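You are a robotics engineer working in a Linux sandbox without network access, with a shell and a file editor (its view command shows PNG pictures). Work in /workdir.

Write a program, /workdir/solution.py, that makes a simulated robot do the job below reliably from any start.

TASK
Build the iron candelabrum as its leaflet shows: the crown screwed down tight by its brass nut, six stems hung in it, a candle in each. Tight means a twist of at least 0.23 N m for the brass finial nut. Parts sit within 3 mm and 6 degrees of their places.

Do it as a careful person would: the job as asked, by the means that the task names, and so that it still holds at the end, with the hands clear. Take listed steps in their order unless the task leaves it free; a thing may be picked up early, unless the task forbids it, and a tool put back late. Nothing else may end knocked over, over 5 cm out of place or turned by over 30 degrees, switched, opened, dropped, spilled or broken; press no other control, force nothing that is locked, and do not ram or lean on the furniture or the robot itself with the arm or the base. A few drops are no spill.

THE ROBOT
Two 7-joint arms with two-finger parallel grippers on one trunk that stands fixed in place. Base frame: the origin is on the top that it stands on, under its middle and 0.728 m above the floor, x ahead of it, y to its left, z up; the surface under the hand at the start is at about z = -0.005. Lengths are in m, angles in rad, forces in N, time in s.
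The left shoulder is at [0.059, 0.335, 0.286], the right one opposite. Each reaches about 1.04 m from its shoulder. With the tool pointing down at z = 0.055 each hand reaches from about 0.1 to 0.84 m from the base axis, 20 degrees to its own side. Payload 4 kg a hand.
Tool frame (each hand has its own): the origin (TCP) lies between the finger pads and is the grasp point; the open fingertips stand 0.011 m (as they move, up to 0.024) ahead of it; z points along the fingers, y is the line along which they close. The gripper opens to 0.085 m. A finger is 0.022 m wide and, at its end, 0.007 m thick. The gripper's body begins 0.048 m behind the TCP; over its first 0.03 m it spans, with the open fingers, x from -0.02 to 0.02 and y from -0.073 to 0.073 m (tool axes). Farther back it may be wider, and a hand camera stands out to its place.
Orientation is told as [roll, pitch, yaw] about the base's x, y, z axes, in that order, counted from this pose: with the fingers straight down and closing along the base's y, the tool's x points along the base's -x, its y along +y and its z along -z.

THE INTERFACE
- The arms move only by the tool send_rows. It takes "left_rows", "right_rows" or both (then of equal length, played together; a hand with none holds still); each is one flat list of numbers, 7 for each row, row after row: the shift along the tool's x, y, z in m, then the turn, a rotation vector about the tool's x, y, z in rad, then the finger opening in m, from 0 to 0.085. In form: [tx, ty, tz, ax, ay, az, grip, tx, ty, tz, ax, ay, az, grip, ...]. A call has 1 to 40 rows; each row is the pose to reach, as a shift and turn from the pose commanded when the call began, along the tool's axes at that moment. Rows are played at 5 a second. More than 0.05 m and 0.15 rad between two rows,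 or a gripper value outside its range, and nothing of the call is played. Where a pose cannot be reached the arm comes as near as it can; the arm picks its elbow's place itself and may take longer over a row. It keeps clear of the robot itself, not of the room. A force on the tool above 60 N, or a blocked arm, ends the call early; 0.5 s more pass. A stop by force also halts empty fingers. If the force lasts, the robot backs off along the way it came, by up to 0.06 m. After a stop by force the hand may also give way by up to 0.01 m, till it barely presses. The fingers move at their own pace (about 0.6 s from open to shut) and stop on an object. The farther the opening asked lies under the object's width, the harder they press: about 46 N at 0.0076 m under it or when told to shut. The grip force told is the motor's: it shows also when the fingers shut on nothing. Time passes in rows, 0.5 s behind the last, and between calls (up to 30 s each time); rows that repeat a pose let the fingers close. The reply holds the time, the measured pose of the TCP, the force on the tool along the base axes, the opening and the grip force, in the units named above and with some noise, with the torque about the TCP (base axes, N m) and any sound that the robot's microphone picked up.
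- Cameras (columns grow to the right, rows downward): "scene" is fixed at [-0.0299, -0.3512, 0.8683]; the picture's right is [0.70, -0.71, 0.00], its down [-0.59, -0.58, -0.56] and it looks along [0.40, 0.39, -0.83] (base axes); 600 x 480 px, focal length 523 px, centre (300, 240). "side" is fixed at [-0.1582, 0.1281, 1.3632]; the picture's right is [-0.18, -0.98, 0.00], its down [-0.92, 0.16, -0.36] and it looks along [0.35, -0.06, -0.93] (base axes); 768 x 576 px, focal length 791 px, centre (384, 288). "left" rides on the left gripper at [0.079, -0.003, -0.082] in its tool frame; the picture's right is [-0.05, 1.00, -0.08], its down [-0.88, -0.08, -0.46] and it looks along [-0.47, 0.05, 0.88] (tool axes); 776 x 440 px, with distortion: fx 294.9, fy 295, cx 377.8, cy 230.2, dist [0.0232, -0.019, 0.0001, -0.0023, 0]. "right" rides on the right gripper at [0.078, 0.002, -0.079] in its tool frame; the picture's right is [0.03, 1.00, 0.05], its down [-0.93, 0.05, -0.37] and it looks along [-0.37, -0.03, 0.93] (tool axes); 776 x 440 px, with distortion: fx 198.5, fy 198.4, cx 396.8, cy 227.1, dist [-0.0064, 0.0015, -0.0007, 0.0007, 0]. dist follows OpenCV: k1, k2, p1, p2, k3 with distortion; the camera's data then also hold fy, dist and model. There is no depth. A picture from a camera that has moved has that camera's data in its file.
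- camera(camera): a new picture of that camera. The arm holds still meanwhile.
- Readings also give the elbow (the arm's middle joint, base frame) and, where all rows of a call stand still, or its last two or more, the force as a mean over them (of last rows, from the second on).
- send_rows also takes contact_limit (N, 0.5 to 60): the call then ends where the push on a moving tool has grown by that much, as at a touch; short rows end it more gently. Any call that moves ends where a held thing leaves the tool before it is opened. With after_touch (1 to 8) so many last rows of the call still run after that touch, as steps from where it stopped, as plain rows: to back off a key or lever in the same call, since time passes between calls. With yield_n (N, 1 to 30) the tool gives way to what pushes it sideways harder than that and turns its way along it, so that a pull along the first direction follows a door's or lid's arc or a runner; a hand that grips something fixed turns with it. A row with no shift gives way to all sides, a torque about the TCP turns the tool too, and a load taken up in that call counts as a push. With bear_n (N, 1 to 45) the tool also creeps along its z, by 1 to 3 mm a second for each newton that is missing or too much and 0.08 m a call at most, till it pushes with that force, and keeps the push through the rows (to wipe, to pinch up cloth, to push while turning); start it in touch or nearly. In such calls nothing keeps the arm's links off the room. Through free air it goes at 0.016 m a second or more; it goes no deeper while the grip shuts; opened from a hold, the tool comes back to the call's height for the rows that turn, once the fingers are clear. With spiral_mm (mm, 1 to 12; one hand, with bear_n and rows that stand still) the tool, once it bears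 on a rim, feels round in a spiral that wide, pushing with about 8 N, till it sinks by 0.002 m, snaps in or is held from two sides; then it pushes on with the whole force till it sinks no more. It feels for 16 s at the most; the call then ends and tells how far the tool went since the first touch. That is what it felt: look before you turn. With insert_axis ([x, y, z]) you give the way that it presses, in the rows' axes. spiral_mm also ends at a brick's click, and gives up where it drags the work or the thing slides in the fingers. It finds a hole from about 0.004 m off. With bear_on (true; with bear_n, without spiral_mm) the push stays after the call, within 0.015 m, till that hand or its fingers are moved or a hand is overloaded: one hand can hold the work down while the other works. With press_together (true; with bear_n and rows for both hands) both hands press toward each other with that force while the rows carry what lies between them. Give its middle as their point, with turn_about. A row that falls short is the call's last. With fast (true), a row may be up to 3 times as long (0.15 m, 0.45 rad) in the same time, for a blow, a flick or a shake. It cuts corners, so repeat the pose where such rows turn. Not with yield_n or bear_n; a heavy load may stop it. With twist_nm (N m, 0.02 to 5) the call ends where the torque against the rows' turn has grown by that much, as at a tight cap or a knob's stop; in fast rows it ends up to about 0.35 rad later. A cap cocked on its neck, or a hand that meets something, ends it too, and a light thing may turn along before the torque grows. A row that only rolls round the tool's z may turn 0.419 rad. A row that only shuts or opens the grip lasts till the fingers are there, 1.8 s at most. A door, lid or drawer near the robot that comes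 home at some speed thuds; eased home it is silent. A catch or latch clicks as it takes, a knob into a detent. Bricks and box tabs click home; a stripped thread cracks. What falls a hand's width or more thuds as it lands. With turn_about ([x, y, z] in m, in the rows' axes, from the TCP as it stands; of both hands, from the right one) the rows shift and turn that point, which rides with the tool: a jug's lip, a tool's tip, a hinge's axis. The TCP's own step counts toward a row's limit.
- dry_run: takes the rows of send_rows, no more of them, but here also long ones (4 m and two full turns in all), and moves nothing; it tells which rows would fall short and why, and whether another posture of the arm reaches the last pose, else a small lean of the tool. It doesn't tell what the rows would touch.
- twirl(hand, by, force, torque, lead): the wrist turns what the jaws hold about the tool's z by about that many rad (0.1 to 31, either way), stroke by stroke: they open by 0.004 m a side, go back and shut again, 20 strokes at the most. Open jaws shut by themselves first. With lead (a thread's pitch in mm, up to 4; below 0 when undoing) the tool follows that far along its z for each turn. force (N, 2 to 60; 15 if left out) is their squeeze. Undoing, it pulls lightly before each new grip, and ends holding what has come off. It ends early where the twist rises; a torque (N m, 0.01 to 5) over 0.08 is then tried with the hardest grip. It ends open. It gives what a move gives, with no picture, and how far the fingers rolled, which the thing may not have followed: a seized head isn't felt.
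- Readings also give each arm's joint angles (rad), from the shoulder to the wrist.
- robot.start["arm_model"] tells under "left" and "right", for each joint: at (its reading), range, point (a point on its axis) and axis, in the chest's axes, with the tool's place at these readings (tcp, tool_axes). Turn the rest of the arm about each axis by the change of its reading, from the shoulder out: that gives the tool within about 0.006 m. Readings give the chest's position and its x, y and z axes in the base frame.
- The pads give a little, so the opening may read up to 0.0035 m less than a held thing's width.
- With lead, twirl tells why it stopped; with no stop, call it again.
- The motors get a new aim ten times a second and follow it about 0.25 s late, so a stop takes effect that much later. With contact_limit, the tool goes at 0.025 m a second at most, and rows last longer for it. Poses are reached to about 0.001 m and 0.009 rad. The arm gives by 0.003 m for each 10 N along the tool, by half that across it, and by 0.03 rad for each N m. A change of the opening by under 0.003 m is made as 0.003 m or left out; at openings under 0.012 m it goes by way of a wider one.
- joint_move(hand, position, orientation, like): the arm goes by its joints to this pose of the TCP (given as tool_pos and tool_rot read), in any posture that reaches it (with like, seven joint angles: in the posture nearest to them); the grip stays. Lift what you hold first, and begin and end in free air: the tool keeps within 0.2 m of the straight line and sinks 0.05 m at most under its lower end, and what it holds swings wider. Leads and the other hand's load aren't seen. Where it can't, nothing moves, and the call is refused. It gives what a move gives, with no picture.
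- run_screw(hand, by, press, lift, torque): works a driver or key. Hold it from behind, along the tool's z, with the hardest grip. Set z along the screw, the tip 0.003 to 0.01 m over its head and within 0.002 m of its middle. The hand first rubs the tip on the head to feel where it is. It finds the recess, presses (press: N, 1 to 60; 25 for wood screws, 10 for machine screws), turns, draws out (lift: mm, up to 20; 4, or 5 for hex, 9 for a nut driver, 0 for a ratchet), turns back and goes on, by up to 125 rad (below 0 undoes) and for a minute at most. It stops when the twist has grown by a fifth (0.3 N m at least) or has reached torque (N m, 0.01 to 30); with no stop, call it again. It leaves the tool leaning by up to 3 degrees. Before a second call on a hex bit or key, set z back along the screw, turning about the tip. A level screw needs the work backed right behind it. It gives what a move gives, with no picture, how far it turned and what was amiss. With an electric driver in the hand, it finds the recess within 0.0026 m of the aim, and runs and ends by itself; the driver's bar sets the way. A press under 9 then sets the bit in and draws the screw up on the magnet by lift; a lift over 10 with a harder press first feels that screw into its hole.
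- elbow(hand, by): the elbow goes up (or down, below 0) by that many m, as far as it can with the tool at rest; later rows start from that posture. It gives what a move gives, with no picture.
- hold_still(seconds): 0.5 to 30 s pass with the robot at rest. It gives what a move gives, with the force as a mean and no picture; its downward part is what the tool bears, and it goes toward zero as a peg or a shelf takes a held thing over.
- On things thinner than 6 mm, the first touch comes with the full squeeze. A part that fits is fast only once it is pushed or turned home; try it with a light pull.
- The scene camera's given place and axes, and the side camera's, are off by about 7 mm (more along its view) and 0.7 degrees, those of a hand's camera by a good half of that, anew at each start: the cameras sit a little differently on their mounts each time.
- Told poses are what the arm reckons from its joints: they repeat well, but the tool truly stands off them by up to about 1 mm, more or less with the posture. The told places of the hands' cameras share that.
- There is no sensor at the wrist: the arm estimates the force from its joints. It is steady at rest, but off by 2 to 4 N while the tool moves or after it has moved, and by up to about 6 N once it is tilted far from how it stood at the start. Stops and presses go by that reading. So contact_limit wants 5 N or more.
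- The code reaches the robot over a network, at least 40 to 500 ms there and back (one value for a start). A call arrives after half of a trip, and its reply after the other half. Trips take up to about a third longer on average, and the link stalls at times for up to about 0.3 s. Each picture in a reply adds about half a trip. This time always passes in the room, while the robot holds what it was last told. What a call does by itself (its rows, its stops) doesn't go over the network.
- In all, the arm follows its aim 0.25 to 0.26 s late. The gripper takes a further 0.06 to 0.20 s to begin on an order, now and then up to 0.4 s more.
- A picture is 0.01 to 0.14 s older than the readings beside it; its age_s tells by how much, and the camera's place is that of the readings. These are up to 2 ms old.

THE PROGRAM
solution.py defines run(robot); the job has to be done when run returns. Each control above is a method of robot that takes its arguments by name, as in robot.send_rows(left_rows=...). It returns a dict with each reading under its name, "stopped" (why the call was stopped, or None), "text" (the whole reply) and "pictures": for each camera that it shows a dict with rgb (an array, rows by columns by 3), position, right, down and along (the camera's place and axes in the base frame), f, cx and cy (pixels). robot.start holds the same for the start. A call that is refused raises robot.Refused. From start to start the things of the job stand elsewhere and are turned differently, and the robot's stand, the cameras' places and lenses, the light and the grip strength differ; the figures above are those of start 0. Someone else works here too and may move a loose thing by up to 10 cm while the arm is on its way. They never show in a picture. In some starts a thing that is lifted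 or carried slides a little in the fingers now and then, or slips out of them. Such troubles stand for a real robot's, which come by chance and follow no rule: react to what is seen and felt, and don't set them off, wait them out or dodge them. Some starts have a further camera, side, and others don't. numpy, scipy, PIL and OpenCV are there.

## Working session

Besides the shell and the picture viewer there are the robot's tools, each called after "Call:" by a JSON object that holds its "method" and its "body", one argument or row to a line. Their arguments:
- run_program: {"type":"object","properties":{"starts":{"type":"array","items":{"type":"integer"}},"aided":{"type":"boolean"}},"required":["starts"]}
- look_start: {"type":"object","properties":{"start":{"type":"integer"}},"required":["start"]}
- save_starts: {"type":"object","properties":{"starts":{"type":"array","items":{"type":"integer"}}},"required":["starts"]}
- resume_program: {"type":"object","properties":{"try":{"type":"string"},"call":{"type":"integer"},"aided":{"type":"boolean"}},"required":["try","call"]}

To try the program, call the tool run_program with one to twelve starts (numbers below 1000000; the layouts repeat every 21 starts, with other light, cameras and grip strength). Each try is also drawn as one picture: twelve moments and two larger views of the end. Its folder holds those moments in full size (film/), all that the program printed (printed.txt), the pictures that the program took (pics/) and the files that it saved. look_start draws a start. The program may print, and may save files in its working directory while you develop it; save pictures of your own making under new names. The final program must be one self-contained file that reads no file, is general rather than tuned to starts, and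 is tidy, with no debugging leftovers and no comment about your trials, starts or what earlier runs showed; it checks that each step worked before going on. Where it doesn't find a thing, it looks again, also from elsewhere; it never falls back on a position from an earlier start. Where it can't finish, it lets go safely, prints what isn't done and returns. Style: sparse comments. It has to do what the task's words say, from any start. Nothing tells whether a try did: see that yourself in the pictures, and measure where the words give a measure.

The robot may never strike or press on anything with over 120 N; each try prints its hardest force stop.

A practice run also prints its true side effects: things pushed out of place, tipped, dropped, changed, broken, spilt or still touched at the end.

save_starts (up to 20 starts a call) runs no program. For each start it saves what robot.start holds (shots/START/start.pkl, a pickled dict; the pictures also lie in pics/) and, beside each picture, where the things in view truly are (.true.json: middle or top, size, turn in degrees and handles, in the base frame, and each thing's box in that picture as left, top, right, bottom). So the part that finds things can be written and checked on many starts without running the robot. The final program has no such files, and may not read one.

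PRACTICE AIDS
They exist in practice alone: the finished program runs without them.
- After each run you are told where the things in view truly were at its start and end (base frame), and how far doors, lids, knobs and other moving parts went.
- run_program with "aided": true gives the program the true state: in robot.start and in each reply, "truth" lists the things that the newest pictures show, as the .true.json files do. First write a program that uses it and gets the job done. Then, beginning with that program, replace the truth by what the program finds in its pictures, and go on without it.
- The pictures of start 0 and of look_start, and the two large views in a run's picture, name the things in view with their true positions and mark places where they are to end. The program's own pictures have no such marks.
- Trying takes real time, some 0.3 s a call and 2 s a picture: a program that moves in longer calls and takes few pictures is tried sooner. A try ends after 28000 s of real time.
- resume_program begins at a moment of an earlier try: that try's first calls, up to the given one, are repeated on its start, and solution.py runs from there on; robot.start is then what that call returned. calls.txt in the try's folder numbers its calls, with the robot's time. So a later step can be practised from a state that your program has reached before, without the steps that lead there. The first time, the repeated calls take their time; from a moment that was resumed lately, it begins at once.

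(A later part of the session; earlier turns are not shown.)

Call:
{"method": "run_program", "body": {
  "starts": [1000,1001,1002,1003,1004,1005,1006,1007,1008,1009,1010,1011],
  "aided": false
}}

```text
start 1000: the program ran to its end; ended at 1061 s after 434 calls; force stops 0; side effects: none; picture: runs/030_start1000/film.png
truly, at the start (base frame, m): candelabrum foot middle [0.351, 0.126, 0.069], turned -71.0 degrees; iron crown ring middle [0.262, 0.334, 0.011], turned 105.0 degrees; iron candle stem middle [0.345, -0.08, 0.066], turned -87.0 degrees; thin dinner candle middle [0.216, -0.047, 0.048], turned -87.0 degrees; iron candle stem middle [0.349, -0.147, 0.066], turned -87.0 degrees; thin dinner candle middle [0.218, -0.093, 0.048], turned -87.0 degrees; iron candle stem middle [0.352, -0.214, 0.066], turned -87.0 degrees; thin dinner candle middle [0.221, -0.14, 0.048], turned -87.0 degrees; iron candle stem middle [0.412, -0.076, 0.066], turned -87.0 degrees; thin dinner candle middle [0.224, -0.186, 0.048], turned -87.0 degrees; iron candle stem middle [0.416, -0.143, 0.066], turned -87.0 degrees; thin dinner candle middle [0.226, -0.233, 0.048], turned -87.0 degrees; iron candle stem middle [0.509, -0.196, 0.015], turned 61.0 degrees; thin dinner candle middle [0.229, -0.279, 0.048], turned -87.0 degrees; brass finial nut middle [0.083, 0.076, 0.013], turned 128.0 degrees; candelabrum leaflet middle [0.544, 0.182, 0.118], turned -86.0 degrees
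truly, at the end (base frame, m): candelabrum foot middle [0.351, 0.126, 0.069], turned -71.0 degrees; iron crown ring middle [0.351, 0.126, 0.128], turned 120.0 degrees; iron candle stem middle [0.458, 0.126, 0.108], turned -60.0 degrees; thin dinner candle middle [0.297, 0.034, 0.185], turned -75.0 degrees; iron candle stem middle [0.297, 0.034, 0.108], turned -45.0 degrees; thin dinner candle middle [0.404, 0.034, 0.185], turned -60.0 degrees; iron candle stem middle [0.297, 0.218, 0.108], turned 0.0 degrees; thin dinner candle middle [0.459, 0.126, 0.185], turned -45.0 degrees; iron candle stem middle [0.404, 0.219, 0.108], turned -60.0 degrees; thin dinner candle middle [0.243, 0.125, 0.185], turned -106.0 degrees; iron candle stem middle [0.243, 0.125, 0.108], turned -135.0 degrees; thin dinner candle middle [0.404, 0.219, 0.185], turned -60.0 degrees; iron candle stem middle [0.404, 0.034, 0.108], turned -89.0 degrees; thin dinner candle middle [0.297, 0.218, 0.185], turned 0.0 degrees; brass finial nut middle [0.351, 0.126, 0.148], turned -64.0 degrees; opened syrah bottle middle [0.055, 0.522, 0.145], turned 62.0 degrees
The candelabrum is built.

start 1001: the program ran to its end; ended at 1096 s after 461 calls; force stops 0; side effects: none; picture: runs/030_start1001/film.png
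truly, at the start (base frame, m): candelabrum foot middle [0.335, 0.074, 0.065], turned 8.0 degrees; iron crown ring middle [0.334, 0.434, 0.006], turned -74.0 degrees; iron candle stem middle [0.343, -0.075, 0.062], turned -94.0 degrees; thin dinner candle middle [0.216, -0.026, 0.043], turned -94.0 degrees; iron candle stem middle [0.338, -0.143, 0.062], turned -94.0 degrees; thin dinner candle middle [0.212, -0.073, 0.043], turned -94.0 degrees; iron candle stem middle [0.334, -0.212, 0.062], turned -94.0 degrees; thin dinner candle middle [0.209, -0.121, 0.043], turned -94.0 degrees; iron candle stem middle [0.411, -0.079, 0.062], turned -94.0 degrees; thin dinner candle middle [0.206, -0.169, 0.043], turned -94.0 degrees; iron candle stem middle [0.517, -0.142, 0.01], turned -127.0 degrees; thin dinner candle middle [0.203, -0.216, 0.043], turned -94.0 degrees; iron candle stem middle [0.477, -0.257, 0.01], turned -112.0 degrees; thin dinner candle middle [0.2, -0.264, 0.043], turned -94.0 degrees; brass finial nut middle [0.124, 0.231, 0.008], turned -52.0 degrees; opened merlot bottle middle [0.601, -0.049, 0.155], turned -15.0 degrees
truly, at the end (base frame, m): candelabrum foot middle [0.335, 0.074, 0.065], turned 6.0 degrees; iron crown ring middle [0.335, 0.073, 0.125], turned -112.0 degrees; iron candle stem middle [0.227, 0.058, 0.105], turned -67.0 degrees; thin dinner candle middle [0.227, 0.057, 0.183], turned -82.0 degrees; iron candle stem middle [0.269, 0.16, 0.105], turned -97.0 degrees; thin dinner candle middle [0.294, -0.029, 0.183], turned -82.0 degrees; iron candle stem middle [0.295, -0.029, 0.105], turned -73.0 degrees; thin dinner candle middle [0.404, -0.013, 0.183], turned -67.0 degrees; iron candle stem middle [0.445, 0.089, 0.105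], turned -82.0 degrees; thin dinner candle middle [0.445, 0.089, 0.183], turned -52.0 degrees; iron candle stem middle [0.377, 0.175, 0.105], turned 130.0 degrees; thin dinner candle middle [0.377, 0.174, 0.183], turned -27.0 degrees; iron candle stem middle [0.403, -0.013, 0.105], turned -12.0 degrees; thin dinner candle middle [0.269, 0.16, 0.183], turned -97.0 degrees; brass finial nut middle [0.335, 0.074, 0.145], turned 36.0 degrees; turned oak post middle [-0.045, -0.617, 0.063], turned -94.0 degrees
The candelabrum is built.

start 1002: the program ran to its end; ended at 1480 s after 578 calls; force stops 0; side effects: none; picture: runs/030_start1002/film.png
truly, at the start (base frame, m): candelabrum foot middle [0.333, 0.177, 0.068], turned -127.0 degrees; iron crown ring middle [0.296, 0.475, 0.005], turned -106.0 degrees; iron candle stem middle [0.368, -0.047, 0.065], turned -85.0 degrees; thin dinner candle middle [0.234, -0.014, 0.045], turned -85.0 degrees; iron candle stem middle [0.374, -0.12, 0.065], turned -85.0 degrees; thin dinner candle middle [0.238, -0.065, 0.045], turned -85.0 degrees; iron candle stem middle [0.303, -0.238, 0.022], turned -93.0 degrees; thin dinner candle middle [0.242, -0.116, 0.045], turned -85.0 degrees; iron candle stem middle [0.498, -0.036, 0.009], turned -21.0 degrees; thin dinner candle middle [0.246, -0.166, 0.045], turned -85.0 degrees; iron candle stem middle [0.541, -0.108, 0.009], turned -104.0 degrees; thin dinner candle middle [0.249, -0.216, 0.045], turned -85.0 degrees; iron candle stem middle [0.515, -0.218, 0.009], turned -26.0 degrees; thin dinner candle middle [0.254, -0.268, 0.045], turned -85.0 degrees; brass finial nut middle [0.062, 0.228, 0.007], turned -79.0 degrees; candelabrum leaflet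 middle [0.561, 0.3, 0.127], turned -83.0 degrees
truly, at the end (base frame, m): candelabrum foot middle [0.333, 0.177, 0.068], turned -130.0 degrees; iron crown ring middle [0.332, 0.177, 0.133], turned -114.0 degrees; iron candle stem middle [0.449, 0.191, 0.111], turned -65.0 degrees; thin dinner candle middle [0.285, 0.07, 0.195], turned -68.0 degrees; iron candle stem middle [0.378, 0.285, 0.111], turned -21.0 degrees; thin dinner candle middle [0.402, 0.083, 0.196], turned -54.0 degrees; iron candle stem middle [0.215, 0.164, 0.111], turned -86.0 degrees; thin dinner candle middle [0.449, 0.191, 0.195], turned -38.0 degrees; iron candle stem middle [0.285, 0.07, 0.111], turned 168.0 degrees; thin dinner candle middle [0.379, 0.285, 0.195], turned -22.0 degrees; iron candle stem middle [0.402, 0.083, 0.111], turned -60.0 degrees; thin dinner candle middle [0.215, 0.164, 0.195], turned -111.0 degrees; iron candle stem middle [0.262, 0.271, 0.111], turned 79.0 degrees; thin dinner candle middle [0.262, 0.271, 0.195], turned -62.0 degrees; brass finial nut middle [0.333, 0.177, 0.154], turned 171.0 degrees; turned oak post middle [0.054, -0.592, 0.063], turned -85.0 degrees
the stem slipped out of the left hand
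the stem is not where it should be
The candelabrum is built.

start 1003: the program ran to its end; ended at 1139 s after 462 calls; force stops 0; side effects: none; picture: runs/030_start1003/film.png
truly, at the start (base frame, m): candelabrum foot middle [0.32, 0.216, 0.072], turned -20.0 degrees; iron crown ring middle [0.384, 0.468, 0.011], turned -84.0 degrees; iron candle stem middle [0.401, -0.091, 0.07], turned -88.0 degrees; thin dinner candle middle [0.268, -0.053, 0.05], turned -88.0 degrees; iron candle stem middle [0.404, -0.162, 0.07], turned -88.0 degrees; thin dinner candle middle [0.269, -0.103, 0.05], turned -88.0 degrees; iron candle stem middle [0.406, -0.234, 0.07], turned -88.0 degrees; thin dinner candle middle [0.271, -0.153, 0.05], turned -88.0 degrees; iron candle stem middle [0.473, -0.088, 0.07], turned -88.0 degrees; thin dinner candle middle [0.273, -0.202, 0.05], turned -88.0 degrees; iron candle stem middle [0.476, -0.16, 0.07], turned -88.0 degrees; thin dinner candle middle [0.275, -0.252, 0.05], turned -88.0 degrees; iron candle stem middle [0.578, -0.198, 0.015], turned 100.0 degrees; thin dinner candle middle [0.276, -0.302, 0.05], turned -88.0 degrees; brass finial nut middle [0.186, 0.395, 0.013], turned -141.0 degrees; candelabrum leaflet middle [0.621, 0.088, 0.133], turned -89.0 degrees
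truly, at the end (base frame, m): candelabrum foot middle [0.32, 0.216, 0.072], turned -20.0 degrees; iron crown ring middle [0.321, 0.215, 0.136], turned -90.0 degrees; iron candle stem middle [0.222, 0.158, 0.114], turned -75.0 degrees; thin dinner candle middle [0.322, 0.1, 0.196], turned -60.0 degrees; iron candle stem middle [0.223, 0.272, 0.114], turned -60.0 degrees; thin dinner candle middle [0.421, 0.157, 0.196], turned -45.0 degrees; iron candle stem middle [0.322, 0.101, 0.114], turned -45.0 degrees; thin dinner candle middle [0.422, 0.273, 0.196], turned -30.0 degrees; iron candle stem middle [0.421, 0.158, 0.114], turned -104.0 degrees; thin dinner candle middle [0.222, 0.158, 0.196], turned -75.0 degrees; iron candle stem middle [0.421, 0.272, 0.115], turned 0.0 degrees; thin dinner candle middle [0.322, 0.329, 0.196], turned -16.0 degrees; iron candle stem middle [0.322, 0.329, 0.115], turned -153.0 degrees; thin dinner candle middle [0.223, 0.272, 0.196], turned -60.0 degrees; brass finial nut middle [0.32, 0.216, 0.157], turned 15.0 degrees; turned oak post middle [0.061, -0.621, 0.069], turned -88.0 degrees
The candelabrum is built.

start 1004: the program ran to its end; ended at 1401 s after 473 calls; force stops 0; side effects: none; picture: runs/030_start1004/film.png
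truly, at the start (base frame, m): candelabrum foot middle [0.384, 0.074, 0.065], turned -174.0 degrees; iron crown ring middle [0.411, 0.268, 0.01], turned -99.0 degrees; iron candle stem middle [0.399, -0.118, 0.063], turned -94.0 degrees; thin dinner candle middle [0.281, -0.072, 0.045], turned -94.0 degrees; iron candle stem middle [0.411, -0.219, 0.014], turned -3.0 degrees; thin dinner candle middle [0.278, -0.117, 0.045], turned -94.0 degrees; iron candle stem middle [0.391, -0.246, 0.063], turned -94.0 degrees; thin dinner candle middle [0.275, -0.162, 0.045], turned -94.0 degrees; iron candle stem middle [0.463, -0.122, 0.063], turned -94.0 degrees; thin dinner candle middle [0.272, -0.206, 0.045], turned -94.0 degrees; iron candle stem middle [0.459, -0.187, 0.063], turned -94.0 degrees; thin dinner candle middle [0.269, -0.251, 0.045], turned -94.0 degrees; iron candle stem middle [0.455, -0.251, 0.063], turned -94.0 degrees; thin dinner candle middle [0.266, -0.295, 0.045], turned -94.0 degrees; brass finial nut middle [0.199, 0.271, 0.012], turned -104.0 degrees; candelabrum leaflet middle [0.611, 0.144, 0.12], turned -93.0 degrees
truly, at the end (base frame, m): candelabrum foot middle [0.384, 0.077, 0.065], turned 155.0 degrees; iron crown ring middle [0.385, 0.077, 0.122], turned -130.0 degrees; iron candle stem middle [0.318, -0.002, 0.103], turned -96.0 degrees; thin dinner candle middle [0.319, -0.002, 0.177], turned -85.0 degrees; iron candle stem middle [0.411, -0.219, 0.014], turned -3.0 degrees; thin dinner candle middle [0.283, 0.096, 0.177], turned -70.0 degrees; iron candle stem middle [0.283, 0.095, 0.103], turned -71.0 degrees; thin dinner candle middle [0.485, 0.058, 0.177], turned -55.0 degrees; iron candle stem middle [0.485, 0.059, 0.103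], turned -97.0 degrees; thin dinner candle middle [0.451, 0.155, 0.177], turned -25.0 degrees; iron candle stem middle [0.451, 0.155, 0.103], turned -24.0 degrees; thin dinner candle middle [0.349, 0.174, 0.177], turned -85.0 degrees; iron candle stem middle [0.349, 0.174, 0.103], turned -87.0 degrees; thin dinner candle middle [0.266, -0.295, 0.045], turned -94.0 degrees; brass finial nut middle [0.384, 0.077, 0.141], turned 92.0 degrees; turned oak post middle [0.039, -0.624, 0.064], turned -94.0 degrees
the right hand did not get through: out of reach
Not done: 1 x stem not in place; 1 x candle not in place

start 1005: the program ran to its end; ended at 1283 s after 493 calls; force stops 0; side effects: none; picture: runs/030_start1005/film.png
truly, at the start (base frame, m): candelabrum foot middle [0.411, -0.174, 0.065], turned 82.0 degrees; iron crown ring middle [0.255, 0.111, 0.008], turned 121.0 degrees; iron candle stem middle [0.441, -0.346, 0.062], turned -85.0 degrees; thin dinner candle middle [0.315, -0.317, 0.044], turned -85.0 degrees; iron candle stem middle [0.446, -0.413, 0.062], turned -85.0 degrees; thin dinner candle middle [0.319, -0.363, 0.044], turned -85.0 degrees; iron candle stem middle [0.452, -0.479, 0.062], turned -85.0 degrees; thin dinner candle middle [0.323, -0.409, 0.044], turned -85.0 degrees; iron candle stem middle [0.507, -0.341, 0.062], turned -85.0 degrees; thin dinner candle middle [0.327, -0.455, 0.044], turned -85.0 degrees; iron candle stem middle [0.588, -0.406, 0.012], turned -133.0 degrees; thin dinner candle middle [0.331, -0.501, 0.044], turned -85.0 degrees; iron candle stem middle [0.576, -0.469, 0.012], turned -42.0 degrees; thin dinner candle middle [0.334, -0.547, 0.044], turned -85.0 degrees; brass finial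 nut middle [0.235, -0.14, 0.01], turned -15.0 degrees; candelabrum leaflet middle [0.596, -0.056, 0.131], turned -87.0 degrees
truly, at the end (base frame, m): candelabrum foot middle [0.411, -0.175, 0.065], turned 82.0 degrees; iron crown ring middle [0.412, -0.175, 0.123], turned 120.0 degrees; iron candle stem middle [0.359, -0.267, 0.104], turned -60.0 degrees; thin dinner candle middle [0.359, -0.267, 0.18], turned -91.0 degrees; iron candle stem middle [0.519, -0.176, 0.104], turned -31.0 degrees; thin dinner candle middle [0.465, -0.268, 0.18], turned -90.0 degrees; iron candle stem middle [0.359, -0.082, 0.104], turned -15.0 degrees; thin dinner candle middle [0.466, -0.084, 0.18], turned -42.0 degrees; iron candle stem middle [0.466, -0.083, 0.104], turned 0.0 degrees; thin dinner candle middle [0.306, -0.174, 0.18], turned -21.0 degrees; iron candle stem middle [0.306, -0.174, 0.104], turned -63.0 degrees; thin dinner candle middle [0.519, -0.176, 0.18], turned -60.0 degrees; iron candle stem middle [0.465, -0.267, 0.104], turned -13.0 degrees; thin dinner candle middle [0.36, -0.082, 0.18], turned 0.0 degrees; brass finial nut middle [0.411, -0.175, 0.143], turned 149.0 degrees; ice bucket middle [0.131, -0.552, 0.086], turned -151.0 degrees
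the stem is not where it should be
the stem is not where it should be
no free way for the right arm
no free way for the right arm
no free way for the right arm
no free way for the right arm
no free way for the right arm
The candelabrum is built.

start 1006: the program ran to its end; ended at 1504 s after 575 calls; force stops 0; side effects: none; picture: runs/030_start1006/film.png
truly, at the start (base frame, m): candelabrum foot middle [0.34, 0.012, 0.064], turned 45.0 degrees; iron crown ring middle [0.262, 0.334, 0.005], turned -14.0 degrees; iron candle stem middle [0.371, -0.152, 0.009], turned 39.0 degrees; thin dinner candle middle [0.292, -0.118, 0.043], turned -90.0 degrees; iron candle stem middle [0.422, -0.228, 0.062], turned -90.0 degrees; thin dinner candle middle [0.292, -0.166, 0.043], turned -90.0 degrees; iron candle stem middle [0.422, -0.297, 0.062], turned -90.0 degrees; thin dinner candle middle [0.292, -0.214, 0.043], turned -90.0 degrees; iron candle stem middle [0.491, -0.159, 0.062], turned -90.0 degrees; thin dinner candle middle [0.293, -0.262, 0.043], turned -90.0 degrees; iron candle stem middle [0.491, -0.227, 0.062], turned -90.0 degrees; thin dinner candle middle [0.293, -0.309, 0.043], turned -90.0 degrees; iron candle stem middle [0.563, -0.295, 0.009], turned 130.0 degrees; thin dinner candle middle [0.293, -0.357, 0.043], turned -90.0 degrees; brass finial nut middle [0.33, 0.181, 0.007], turned -27.0 degrees; small red wine bottle middle [0.298, -0.565, 0.005], turned 90.0 degrees
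truly, at the end (base frame, m): candelabrum foot middle [0.341, 0.012, 0.064], turned 40.0 degrees; iron crown ring middle [0.341, 0.013, 0.125], turned -65.0 degrees; iron candle stem middle [0.386, -0.087, 0.105], turned 170.0 degrees; thin dinner candle middle [0.277, -0.076, 0.183], turned -67.0 degrees; iron candle stem middle [0.277, -0.076, 0.105], turned -21.0 degrees; thin dinner candle middle [0.387, -0.088, 0.183], turned -81.0 degrees; iron candle stem middle [0.231, 0.023, 0.105], turned -80.0 degrees; thin dinner candle middle [0.451, 0.002, 0.183], turned -66.0 degrees; iron candle stem middle [0.451, 0.002, 0.105], turned -65.0 degrees; thin dinner candle middle [0.405, 0.102, 0.183], turned -51.0 degrees; iron candle stem middle [0.405, 0.102, 0.105], turned -51.0 degrees; thin dinner candle middle [0.231, 0.023, 0.183], turned -81.0 degrees; iron candle stem middle [0.295, 0.112, 0.105], turned 97.0 degrees; thin dinner candle middle [0.295, 0.112, 0.183], turned 9.0 degrees; brass finial nut middle [0.341, 0.012, 0.145], turned -87.0 degrees; opened merlot bottle middle [0.117, 0.541, 0.146], turned -37.0 degrees
the crown is not where it should be
the stem is not where it should be
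The candelabrum is built.

start 1007: the program ran to its end; ended at 2070 s after 760 calls; force stops 0; side effects: none; picture: runs/030_start1007/film.png
truly, at the start (base frame, m): candelabrum foot middle [0.259, 0.065, 0.075], turned 158.0 degrees; iron crown ring middle [0.309, 0.393, 0.013], turned -67.0 degrees; iron candle stem middle [0.338, -0.12, 0.072], turned -89.0 degrees; thin dinner candle middle [0.199, -0.08, 0.052], turned -89.0 degrees; iron candle stem middle [0.339, -0.192, 0.072], turned -89.0 degrees; thin dinner candle middle [0.2, -0.13, 0.052], turned -89.0 degrees; iron candle stem middle [0.341, -0.264, 0.072], turned -89.0 degrees; thin dinner candle middle [0.201, -0.18, 0.052], turned -89.0 degrees; iron candle stem middle [0.471, -0.119, 0.017], turned 166.0 degrees; thin dinner candle middle [0.202, -0.23, 0.052], turned -89.0 degrees; iron candle stem middle [0.412, -0.191, 0.072], turned -89.0 degrees; thin dinner candle middle [0.203, -0.28, 0.052], turned -89.0 degrees; iron candle stem middle [0.534, -0.27, 0.017], turned -72.0 degrees; thin dinner candle middle [0.204, -0.33, 0.052], turned -89.0 degrees; brass finial nut middle [0.041, 0.139, 0.015], turned -149.0 degrees; candelabrum leaflet middle [0.569, 0.162, 0.131], turned -89.0 degrees
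truly, at the end (base frame, m): candelabrum foot middle [0.259, 0.065, 0.075], turned 157.0 degrees; iron crown ring middle [0.259, 0.066, 0.138], turned -11.0 degrees; iron candle stem middle [0.183, -0.02, 0.117], turned -52.0 degrees; thin dinner candle middle [0.184, -0.022, 0.2], turned -100.0 degrees; iron candle stem middle [0.373, 0.044, 0.117], turned -67.0 degrees; thin dinner candle middle [0.298, -0.043, 0.2], turned -72.0 degrees; iron candle stem middle [0.222, 0.175, 0.117], turned -71.0 degrees; thin dinner candle middle [0.374, 0.043, 0.2], turned -55.0 degrees; iron candle stem middle [0.471, -0.119, 0.017], turned 166.0 degrees; thin dinner candle middle [0.336, 0.153, 0.2], turned -39.0 degrees; iron candle stem middle [0.335, 0.154, 0.117], turned -36.0 degrees; thin dinner candle middle [0.223, 0.175, 0.199], turned -80.0 degrees; iron candle stem middle [0.297, -0.043, 0.117], turned 58.0 degrees; thin dinner candle middle [0.204, -0.33, 0.052], turned -89.0 degrees; brass finial nut middle [0.259, 0.065, 0.159], turned -163.0 degrees; turned oak post middle [-0.005, -0.577, 0.093], turned -89.0 degrees
the stem slipped out of the right hand
the stem is not where it should be
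Not done: 1 x stem not in place; 1 x candle not in place

start 1008: the program ran to its end; ended at 1382 s after 490 calls; force stops 0; side effects: none; picture: runs/030_start1008/film.png
truly, at the start (base frame, m): candelabrum foot middle [0.346, 0.125, 0.068], turned 40.0 degrees; iron crown ring middle [0.246, 0.43, 0.008], turned -88.0 degrees; iron candle stem middle [0.38, -0.032, 0.065], turned -84.0 degrees; thin dinner candle middle [0.247, -0.003, 0.046], turned -84.0 degrees; iron candle stem middle [0.387, -0.101, 0.065], turned -84.0 degrees; thin dinner candle middle [0.252, -0.051, 0.046], turned -84.0 degrees; iron candle stem middle [0.394, -0.17, 0.065], turned -84.0 degrees; thin dinner candle middle [0.257, -0.099, 0.046], turned -84.0 degrees; iron candle stem middle [0.449, -0.024, 0.065], turned -84.0 degrees; thin dinner candle middle [0.262, -0.147, 0.046], turned -84.0 degrees; iron candle stem middle [0.456, -0.094, 0.065], turned -84.0 degrees; thin dinner candle middle [0.267, -0.195, 0.046], turned -84.0 degrees; iron candle stem middle [0.585, -0.137, 0.012], turned 135.0 degrees; thin dinner candle middle [0.272, -0.243, 0.046], turned -84.0 degrees; brass finial nut middle [0.18, 0.217, 0.01], turned 121.0 degrees; candelabrum leaflet middle [0.538, 0.282, 0.118], turned -80.0 degrees
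truly, at the end (base frame, m): candelabrum foot middle [0.356, 0.174, 0.068], turned 15.0 degrees; iron crown ring middle [0.357, 0.175, 0.129], turned -145.0 degrees; iron candle stem middle [0.458, 0.128, 0.109], turned -100.0 degrees; thin dinner candle middle [0.266, 0.111, 0.188], turned -71.0 degrees; iron candle stem middle [0.257, 0.223, 0.109], turned 4.0 degrees; thin dinner candle middle [0.366, 0.064, 0.188], turned -56.0 degrees; iron candle stem middle [0.366, 0.064, 0.109], turned -55.0 degrees; thin dinner candle middle [0.458, 0.127, 0.188], turned -40.0 degrees; iron candle stem middle [0.449, 0.238, 0.109], turned -55.0 degrees; thin dinner candle middle [0.449, 0.238, 0.188], turned -25.0 degrees; iron candle stem middle [0.266, 0.111, 0.109], turned -41.0 degrees; thin dinner candle middle [0.348, 0.285, 0.188], turned -26.0 degrees; iron candle stem middle [0.348, 0.285, 0.109], turned -143.0 degrees; thin dinner candle middle [0.257, 0.223, 0.188], turned 4.0 degrees; brass finial nut middle [0.356, 0.174, 0.149], turned 128.0 degrees; turned oak post middle [0.127, -0.59, 0.052], turned -84.0 degrees
the foot is not where it should be
no free way for the left arm
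The candelabrum is built.

start 1009: the program ran to its end; ended at 1442 s after 519 calls; force stops 0; side effects: none; picture: runs/030_start1009/film.png
truly, at the start (base frame, m): candelabrum foot middle [0.194, -0.205, 0.065], turned 105.0 degrees; iron crown ring middle [0.222, 0.076, 0.01], turned -109.0 degrees; iron candle stem middle [0.407, -0.431, 0.063], turned -89.0 degrees; thin dinner candle middle [0.287, -0.395, 0.045], turned -89.0 degrees; iron candle stem middle [0.409, -0.496, 0.063], turned -89.0 degrees; thin dinner candle middle [0.288, -0.44, 0.045], turned -89.0 degrees; iron candle stem middle [0.41, -0.561, 0.063], turned -89.0 degrees; thin dinner candle middle [0.289, -0.486, 0.045], turned -89.0 degrees; iron candle stem middle [0.484, -0.39, 0.063], turned -155.0 degrees; thin dinner candle middle [0.29, -0.531, 0.045], turned -89.0 degrees; iron candle stem middle [0.474, -0.495, 0.063], turned -89.0 degrees; thin dinner candle middle [0.291, -0.576, 0.045], turned -89.0 degrees; iron candle stem middle [0.564, -0.584, 0.014], turned 37.0 degrees; thin dinner candle middle [0.291, -0.621, 0.045], turned -89.0 degrees; brass finial nut middle [0.389, -0.246, 0.012], turned 175.0 degrees; candelabrum leaflet middle [0.535, -0.143, 0.132], turned -88.0 degrees
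truly, at the end (base frame, m): candelabrum foot middle [0.193, -0.205, 0.065], turned 101.0 degrees; iron crown ring middle [0.193, -0.205, 0.123], turned -94.0 degrees; iron candle stem middle [0.107, -0.146, 0.104], turned -19.0 degrees; thin dinner candle middle [0.28, -0.264, 0.178], turned -64.0 degrees; iron candle stem middle [0.201, -0.102, 0.104], turned -4.0 degrees; thin dinner candle middle [0.186, -0.309, 0.178], turned -124.0 degrees; iron candle stem middle [0.28, -0.264, 0.104], turned -124.0 degrees; thin dinner candle middle [0.288, -0.161, 0.178], turned -124.0 degrees; iron candle stem middle [0.288, -0.16, 0.104], turned -144.0 degrees; thin dinner candle middle [0.201, -0.101, 0.178], turned 11.0 degrees; iron candle stem middle [0.1, -0.25, 0.104], turned 101.0 degrees; thin dinner candle middle [0.107, -0.146, 0.178], turned 51.0 degrees; iron candle stem middle [0.186, -0.309, 0.104], turned -2.0 degrees; thin dinner candle middle [0.101, -0.25, 0.178], turned -19.0 degrees; brass finial nut middle [0.193, -0.205, 0.142], turned 0.0 degrees; framed grape picture middle [0.131, -0.623, 0.074], turned -165.0 degrees
the stem is not where it should be
the stem slipped out of the right hand
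The candelabrum is built.

start 1010: the program ran to its end; ended at 1138 s after 480 calls; force stops 0; side effects: none; picture: runs/030_start1010/film.png
truly, at the start (base frame, m): candelabrum foot middle [0.292, -0.224, 0.063], turned 144.0 degrees; iron crown ring middle [0.245, 0.088, 0.007], turned -22.0 degrees; iron candle stem middle [0.377, -0.36, 0.06], turned -86.0 degrees; thin dinner candle middle [0.26, -0.329, 0.043], turned -86.0 degrees; iron candle stem middle [0.381, -0.426, 0.06], turned -86.0 degrees; thin dinner candle middle [0.263, -0.374, 0.043], turned -86.0 degrees; iron candle stem middle [0.386, -0.491, 0.06], turned -86.0 degrees; thin dinner candle middle [0.266, -0.42, 0.043], turned -86.0 degrees; iron candle stem middle [0.442, -0.356, 0.06], turned -86.0 degrees; thin dinner candle middle [0.269, -0.465, 0.043], turned -86.0 degrees; iron candle stem middle [0.447, -0.422, 0.06], turned -86.0 degrees; thin dinner candle middle [0.272, -0.511, 0.043], turned -86.0 degrees; iron candle stem middle [0.451, -0.487, 0.06], turned -86.0 degrees; thin dinner candle middle [0.275, -0.556, 0.043], turned -86.0 degrees; brass finial nut middle [0.233, -0.048, 0.009], turned -10.0 degrees; candelabrum leaflet middle [0.494, -0.08, 0.114], turned -86.0 degrees
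truly, at the end (base frame, m): candelabrum foot middle [0.317, -0.191, 0.063], turned 140.0 degrees; iron crown ring middle [0.317, -0.191, 0.121], turned 26.0 degrees; iron candle stem middle [0.405, -0.249, 0.101], turned -79.0 degrees; thin dinner candle middle [0.224, -0.238, 0.176], turned -49.0 degrees; iron candle stem middle [0.324, -0.087, 0.101], turned -19.0 degrees; thin dinner candle middle [0.405, -0.25, 0.176], turned -64.0 degrees; iron candle stem middle [0.231, -0.133, 0.101], turned 11.0 degrees; thin dinner candle middle [0.311, -0.296, 0.176], turned -48.0 degrees; iron candle stem middle [0.411, -0.145, 0.101], turned -19.0 degrees; thin dinner candle middle [0.412, -0.144, 0.176], turned -33.0 degrees; iron candle stem middle [0.311, -0.296, 0.101], turned -34.0 degrees; thin dinner candle middle [0.324, -0.087, 0.176], turned -49.0 degrees; iron candle stem middle [0.224, -0.238, 0.101], turned -124.0 degrees; thin dinner candle middle [0.231, -0.133, 0.176], turned 11.0 degrees; brass finial nut middle [0.317, -0.191, 0.14], turned 131.0 degrees; oak stave middle [0.203, 0.52, 0.088], turned -86.0 degrees
The candelabrum is built.

start 1011: the simulator could not run this start; take another
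```

```bash
cd /workdir && md5sum solution.py && wc -l src/*.py && ls runs | tail -15 && cat runs/030_start1004/printed.txt | tail -30 && cat runs/030_start1007/printed.txt | tail -30
```

```text
e11e4e4b6f8e812f95596424d7fc6679  solution.py
   107 src/00_base.py
    78 src/10_kin.py
    86 src/15_hand.py
    86 src/20_view.py
   163 src/30_shape.py
    41 src/35_parts.py
   111 src/40_fit.py
    76 src/42_calib.py
    85 src/43_stereo.py
    82 src/45_find.py
   188 src/47_small.py
   142 src/55_bench.py
   192 src/60_arm.py
    49 src/70_plan.py
   210 src/72_grips.py
   121 src/80_look.py
   152 src/82_stock.py
   245 src/85_skills.py
   285 src/90_job.py
  2499 total
029_start35
029_start46
029_start64
029_start72
030_start1000
030_start1001
030_start1002
030_start1003
030_start1004
030_start1005
030_start1006
030_start1007
030_start1008
030_start1009
030_start1010
the right hand did not get through: out of reach
Not done: 1 x stem not in place; 1 x candle not in place
the stem slipped out of the right hand
the stem is not where it should be
Not done: 1 x stem not in place; 1 x candle not in place
```

```bash
cd /workdir && cat src/90_job.py
```

```text
# ---------------------------------------------------------------- the job

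CROWN_YAWS = np.arange(6) * np.pi / 18
PATIENCE = 24


class Builder(Fitter):
    def __init__(self, robot):
        super().__init__(robot)
        self.trunk = np.vstack([MAST_BALLS] + [arm.column for arm in self.arms])
        self.foot_place = self.crown_place = np.zeros(3)
        self.seat_tries = self.detours = 0

    def crown_and_stems(self, centre, yaw):
        size = self.bench.size
        crown = Thing(CROWN, pose(rot(EZ * yaw), centre + EZ * COLLAR_TOP * size), size)
        return [crown] + [Thing(STEM, crown.T @ pose(p=spot * size), size) for spot in SEATS[STEM][1]]

    def crowding(self, reach, centre, yaw):
        """How little room the candelabrum, and a hand over each of its eyes, would have there."""
        parts = self.crown_and_stems(centre, yaw)
        hands = np.array([beads(stem.at(STEM_SEAT + 0.1), stem.at(STEM_SEAT + 0.3), 0.05) for stem in parts[1:]])
        gap = reach.room(np.vstack([part.balls() for part in parts]))
        covered = sum(max(0.155 * thing.size - norm((thing.at(0) - centre)[:2]), 0)
                      for shape in HOLES for thing in self.bench.all(shape) if thing.axis[2] > 0.9)
        return 1500 * max(0.008 - gap, 0) + 60 * np.maximum(0.01 - reach.room(hands), 0).sum() + 150 * covered

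    def room_round(self, foot):
        return Reach(self.arms[0], self.bench, self.trunk, [foot, self.bench.the(CROWN)])

    def better_place(self, foot):
        """A small shift of the foot, if the candelabrum would not fit where it stands."""
        reach = self.room_round(foot)

        def cost(shift):
            return min(self.crowding(reach, foot.at(0) + shift, yaw) for yaw in CROWN_YAWS) + 40 * norm(shift)

        staying = cost(np.zeros(3))
        shifts = [length * way for length in (0.025, 0.042) for way in heading(np.arange(12) * np.pi / 6)] if staying > 3 else []
        shifts = [shift for shift in shifts if reach.room(foot.moved(shifted(foot.T, shift + EZ * 0.004)).balls()) > 0.008]
        shift = min(shifts, key=cost, default=np.zeros(3))
        return shift if cost(shift) < staying - 2 else None

    def nudge(self, thing, sites, grips):
        """Shoves a thing along the way of one of its sites. Returns whether a hand could."""
        visit = self.easiest([self.reach(arm, [thing]) for arm in self.arms], sites, grips)[1]
        if visit:
            self.shove(visit)
        return bool(visit)

    def shift_foot(self, shift):
        foot = self.bench.the(FOOT)
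        self.nudge(foot, [Site(foot, [(0, [EZ * 0.012, EZ * 0.012 + shift])])], grips_for(FOOT, foot.size))
        self.foot_place = foot.at(0)
        return True

    def drag_out(self, thing):
        self.detours += 1
        room = Reach(self.arms[0], self.bench, self.trunk, [thing]).room
        return self.nudge(thing, ways_out(thing, self.bench), odd_grips(thing, room, self.rng))

    def goals(self, shape):
        bench = self.bench
        seats = [seat for seat, _ in bench.free_seats(shape)]
        if shape is CROWN and seats:
            foot = bench.the(FOOT)
            reach = self.room_round(foot)
            return [site_of(seats[0].moved(pose(rot(EZ * yaw), seats[0].at(0))), bench, self.crowding(reach, foot.at(0), yaw))
                    for yaw in CROWN_YAWS]
        sites = [site_of(seat, bench) for seat in seats]
        if shape is STEM and any(stem.axis[2] < 0.9 for stem in bench.loose(STEM)):
            # Eyes that a tilted hand can reach are kept for the stems that lie.
            reach = Reach(self.arms[0], bench, self.trunk, bench.assembly())
            for site in sites:
                cup = site.thing.at(CUP_TOP)
                out = unit((cup - site.carrier.at(0)) * (1, 1, 0)) + 0.3 * EZ
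                spans = [norm(cup + 0.3 * out - arm.chain.shoulder) for arm in self.arms]
                site.cost = 2 * (reach.room(beads(cup + 0.1 * out, cup + 0.3 * out, 0.045)) > 0) * (1 + 0.5 * (min(spans) > 0.28))
        return sites

    def free_spots(self, thing):
        bench, foot = self.bench, self.foot_place
        spots = Grid((*(foot[:2] - 0.5), bench.table), (*(foot[:2] + 0.5), bench.table), 0.025).points.reshape(-1, 3)
        taken = np.vstack([bench.solid([thing]), foot + 1.1 * EYES]
                          + [base * (1, 1, 0) + 0.6 * EYES for base in (EZ, *(arm.chain.shoulder for arm in self.arms))])
        room = spatial.cKDTree(taken[:, :2]).query(spots[:, :2])[0]
        top = spatial.cKDTree(bench.surface[abs(bench.surface[:, 2] - bench.table) < 0.007])
        solid = np.mean(top.query(spots[:, None] + np.vstack([0.3 * EYES, 0.8 * EYES]))[0] < 0.015, axis=1)
        solid[norm(spots - self.crown_place) < 0.1] = 1
        worth = np.minimum(room, 0.14) + 0.15 * solid - 0.12 * norm(spots - foot) - 0.12 * norm(spots - 0.33 * EX)
        worth -= 1.5 * np.maximum(bench.beyond(spots) + 0.04, 0)
        worth -= room < (0.13 if thing.shape is CROWN else 0.06)
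        chosen = []
        for _ in range(4):
            chosen.append(spots[worth.argmax()])
            worth[norm(spots - chosen[-1]) < 0.07] -= 0.5
        return chosen

    def parking(self, thing):
        """Free places on the table, with poses from which the thing is easy to take."""
        shape, sites = thing.shape, []
        rise = 0.2495 * (shape is STEM)
        lying = np.sqrt(1 - rise ** 2) * heading(np.arange(8) * np.pi / 4) + rise * EZ
        axes = [*lying] * (shape is not CROWN) + [EZ] * (shape is not STEM)
        reaches = [self.reach(arm, [thing]) for arm in self.arms]
        for (rank, spot), axis in itertools.product(enumerate(self.free_spots(thing)), axes):
            goal = thing.moved(along_axis(axis, spot - axis * shape.points[:, 2].mean()))
            site = Site(goal.moved(shifted(goal.T, EZ * (self.bench.table - goal.points()[:, 2].min()))), [(0, [EZ * 0.06])])
            standing = axis[2] == 1
            grips = [grip for grip in grips_for(shape, thing.size) if abs(lean(grip.tool) - (0 if standing else np.pi / 4)) < 0.1]
            site.cost = min(self.easiest(reaches, [site], grips)[0], 20) + 0.3 * rank + (not standing) * (8 if shape is CANDLE else 1)
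            sites.append(site)
        return sorted(sites, key=lambda site: site.cost)[:16]

    def easiest(self, reaches, sites, grips):
        """The cheapest way to take a thing from one of these sites: the cost and the visit."""
        least, best = np.inf, None
        for grip, reach in itertools.product(grips, reaches):
            if visit := best_visit(reach, sites, grip, self.rest[reach.arm], True, self.shunned, least - grip.cost):
                least, best = visit.cost + grip.cost, visit
        return least, best

    def plan(self, thing, goals, firm=True):
        grips = [grip for grip in grips_for(thing.shape, thing.size) if grip.firm or not firm]
        return best_transfer([self.reach(arm, [thing]) for arm in self.arms], site_of(thing, self.bench), goals, grips, self.shunned)

    def move(self, visit, goals):
        if visit:
            to_seat = bool(goals[0].carrier)
            self.seat_tries, self.detours = 3 * to_seat, 0 if to_seat else self.detours + 1
            self.take(visit)
            self.put(visit.arm, goals)
        return bool(visit)

    def park(self, thing):
        goals = self.parking(thing)
        return self.move(self.plan(thing, goals, firm=False)[1], goals)

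    def mount(self, shape):
        """Brings one more part of this shape to its seat, or nearer to it. Returns whether there was a way."""
        bench, goals = self.bench, self.goals(shape)
        loose = sorted(bench.loose(shape),
                       key=lambda thing: (thing.axis[2] < 0.9, bool(bench.socket(thing)), norm(thing.at(0) - self.foot_place)))
        options, floor = [], min(goal.cost for goal in goals)
        for thing in loose:
            cost, visit = self.plan(thing, goals)
            options.append((cost - floor, visit, goals))
            if cost - floor < 7:
                break
        for thing in loose if min(option[0] for option in options) > 10 and self.detours < 5 else ():
            parking = self.parking(thing)
            cost, visit = self.plan(thing, parking, firm=False)
            options.append((cost + 3 + 5 * self.detours, visit, parking))
        return (self.move(*min(options, key=lambda option: option[0])[1:])
                or any(self.drag_out(thing) for thing in loose if abs(thing.axis[2]) < 0.7 and self.detours < 8))

    def shut_in(self):
        """The loose parts that would be much harder to take once the crown and the stems are up."""
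        bench, found = self.bench, []
        crown = min(self.goals(CROWN), key=lambda site: site.cost).thing
        parts = self.crown_and_stems(crown.at(-COLLAR_TOP), np.arctan2(crown.T[1, 0], crown.T[0, 0]))
        for thing in bench.things:
            if thing.shape in PROBES and norm(thing.points()[:, :2] - crown.at(0)[:2]).min() < 0.18:
                later = copy.copy(bench)
                later.things = bench.things + (parts[:1] if thing.shape is NUT or (thing.shape is STEM and thing.axis[2] > 0.9) else parts)
                now, then = (self.easiest([Reach(arm, state, self.body(arm, True), [thing]) for arm in self.arms], [site_of(thing, state)],
                                          grips_for(thing.shape, thing.size))[0] for state in (bench, later))
                if then > now + 4:
                    found.append(thing)
        return found

    def chores(self):
        """What has to be done before the crown goes on."""
        foot = self.bench.the(FOOT)
        if norm(foot.at(0) - self.foot_place) > 0.015:
            shift = self.better_place(foot)
            if shift is not None:
                return [functools.partial(self.shift_foot, shift)]
            self.foot_place = foot.at(0)
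        return [functools.partial(self.park, thing) for thing in self.shut_in() if self.detours < 4]

    def screw_down(self):
        nut = self.bench.the(NUT)
        # The wrist needs room to roll: neither close to its shoulder nor far from it.
        for arm in sorted(self.arms, key=lambda arm: abs(norm((nut.at(0) - arm.chain.shoulder)[:2]) - 0.44)):
            visit = best_visit(self.reach(arm, [nut]), [site_of(nut, self.bench)], grips_for(NUT, nut.size)[0], arm.q, True, self.shunned)
            if visit:
                self.tighten(visit)
                return True
        return False

    def unload(self, arm):
        """Seats the part that is still in the hand or, failing that, puts it on the table."""
        shape = arm.load.shape
        self.seat_tries -= 1
        ready = self.seat_tries >= 0 and self.bench.the(FOOT) and not (shape is CROWN and self.chores())
        if not (ready and self.put(arm, self.goals(shape)) or self.put(arm, self.parking(arm.held))):
            raise NoWay(f'no place for the {shape.name}')
        return True

    def step(self):
        """Does the next thing that the leaflet asks for. Returns False when nothing more can be done."""
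        bench = self.bench
        for arm in self.arms:
            if arm.load:
                return self.unload(arm)
        if bench.free_seats(CROWN) and any(chore() for chore in self.chores()):
            return True
        for shape in SEATS:
            if bench.free_seats(shape) and bench.loose(shape) and self.mount(shape):
                return True
            if shape is NUT and not self.tight:
                return bool(bench.mounted(NUT)) and self.screw_down()
        return False

    def back_off(self):
        for arm in self.arms:
            if arm.way_out and not arm.load and arm.grip < arm.width - 0.002:
                arm.fingers(arm.width + 0.012)
            while arm.way_out:
                arm.line(arm.way_out.pop(0), 0.01)

    def recover(self, trouble):
        """Backs off, and looks at whatever the trouble has put in doubt."""
        self.back_off()
        if self.visit and self.visit not in self.failed:
            self.failed.append(self.visit)
        if isinstance(trouble, Askew):
            views = self.inspect(self.visit.arm)
            if self.take_stock(views):
                self.find_missing(views)
        elif not isinstance(trouble, NoWay):
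            self.review(self.visit.arm.T[:3, 3] if self.visit else self.foot_place)

    def undone(self):
        short = [f'{COUNTS[shape] - len(self.bench.mounted(shape))} x {shape.name} not in place' for shape in SEATS
                 if len(self.bench.mounted(shape)) < COUNTS[shape]]
        return short + ['the nut is not tight'] * (not self.tight)

    def work(self):
        pending, troubles, checked = None, 0, False
        while troubles < PATIENCE:
            try:
                if pending:
                    self.recover(pending)
                    pending = None
                if self.step():
                    self.visit, checked = None, False
                elif checked:
                    return
                else:
                    self.review(self.foot_place)
                    checked = True
            except Trouble as trouble:
                print(trouble)
                pending, troubles = trouble, troubles + 1

    def withdraw(self):
        """Puts whatever is still held on the table and takes the hands clear."""
        for arm in self.arms * 4:
            try:
                self.back_off()
                if arm.load:
                    self.put(arm, self.parking(arm.held))
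                if self.in_the_way(arm):
                    self.retire(arm)
            except (Trouble, self.robot.Refused) as trouble:
                print(trouble)
                self.failed += [self.visit] * bool(self.visit)

    def build(self):
        try:
            self.survey()
            for crown in self.bench.all(CROWN):
                self.crown_place = crown.at(0)
            self.work()
        except (Trouble, self.robot.Refused) as trouble:
            print(trouble)
        self.withdraw()


def run(robot):
    builder = Builder(robot)
    builder.build()
    print('Not done: ' + '; '.join(builder.undone()) if builder.undone() else 'The candelabrum is built.')
```

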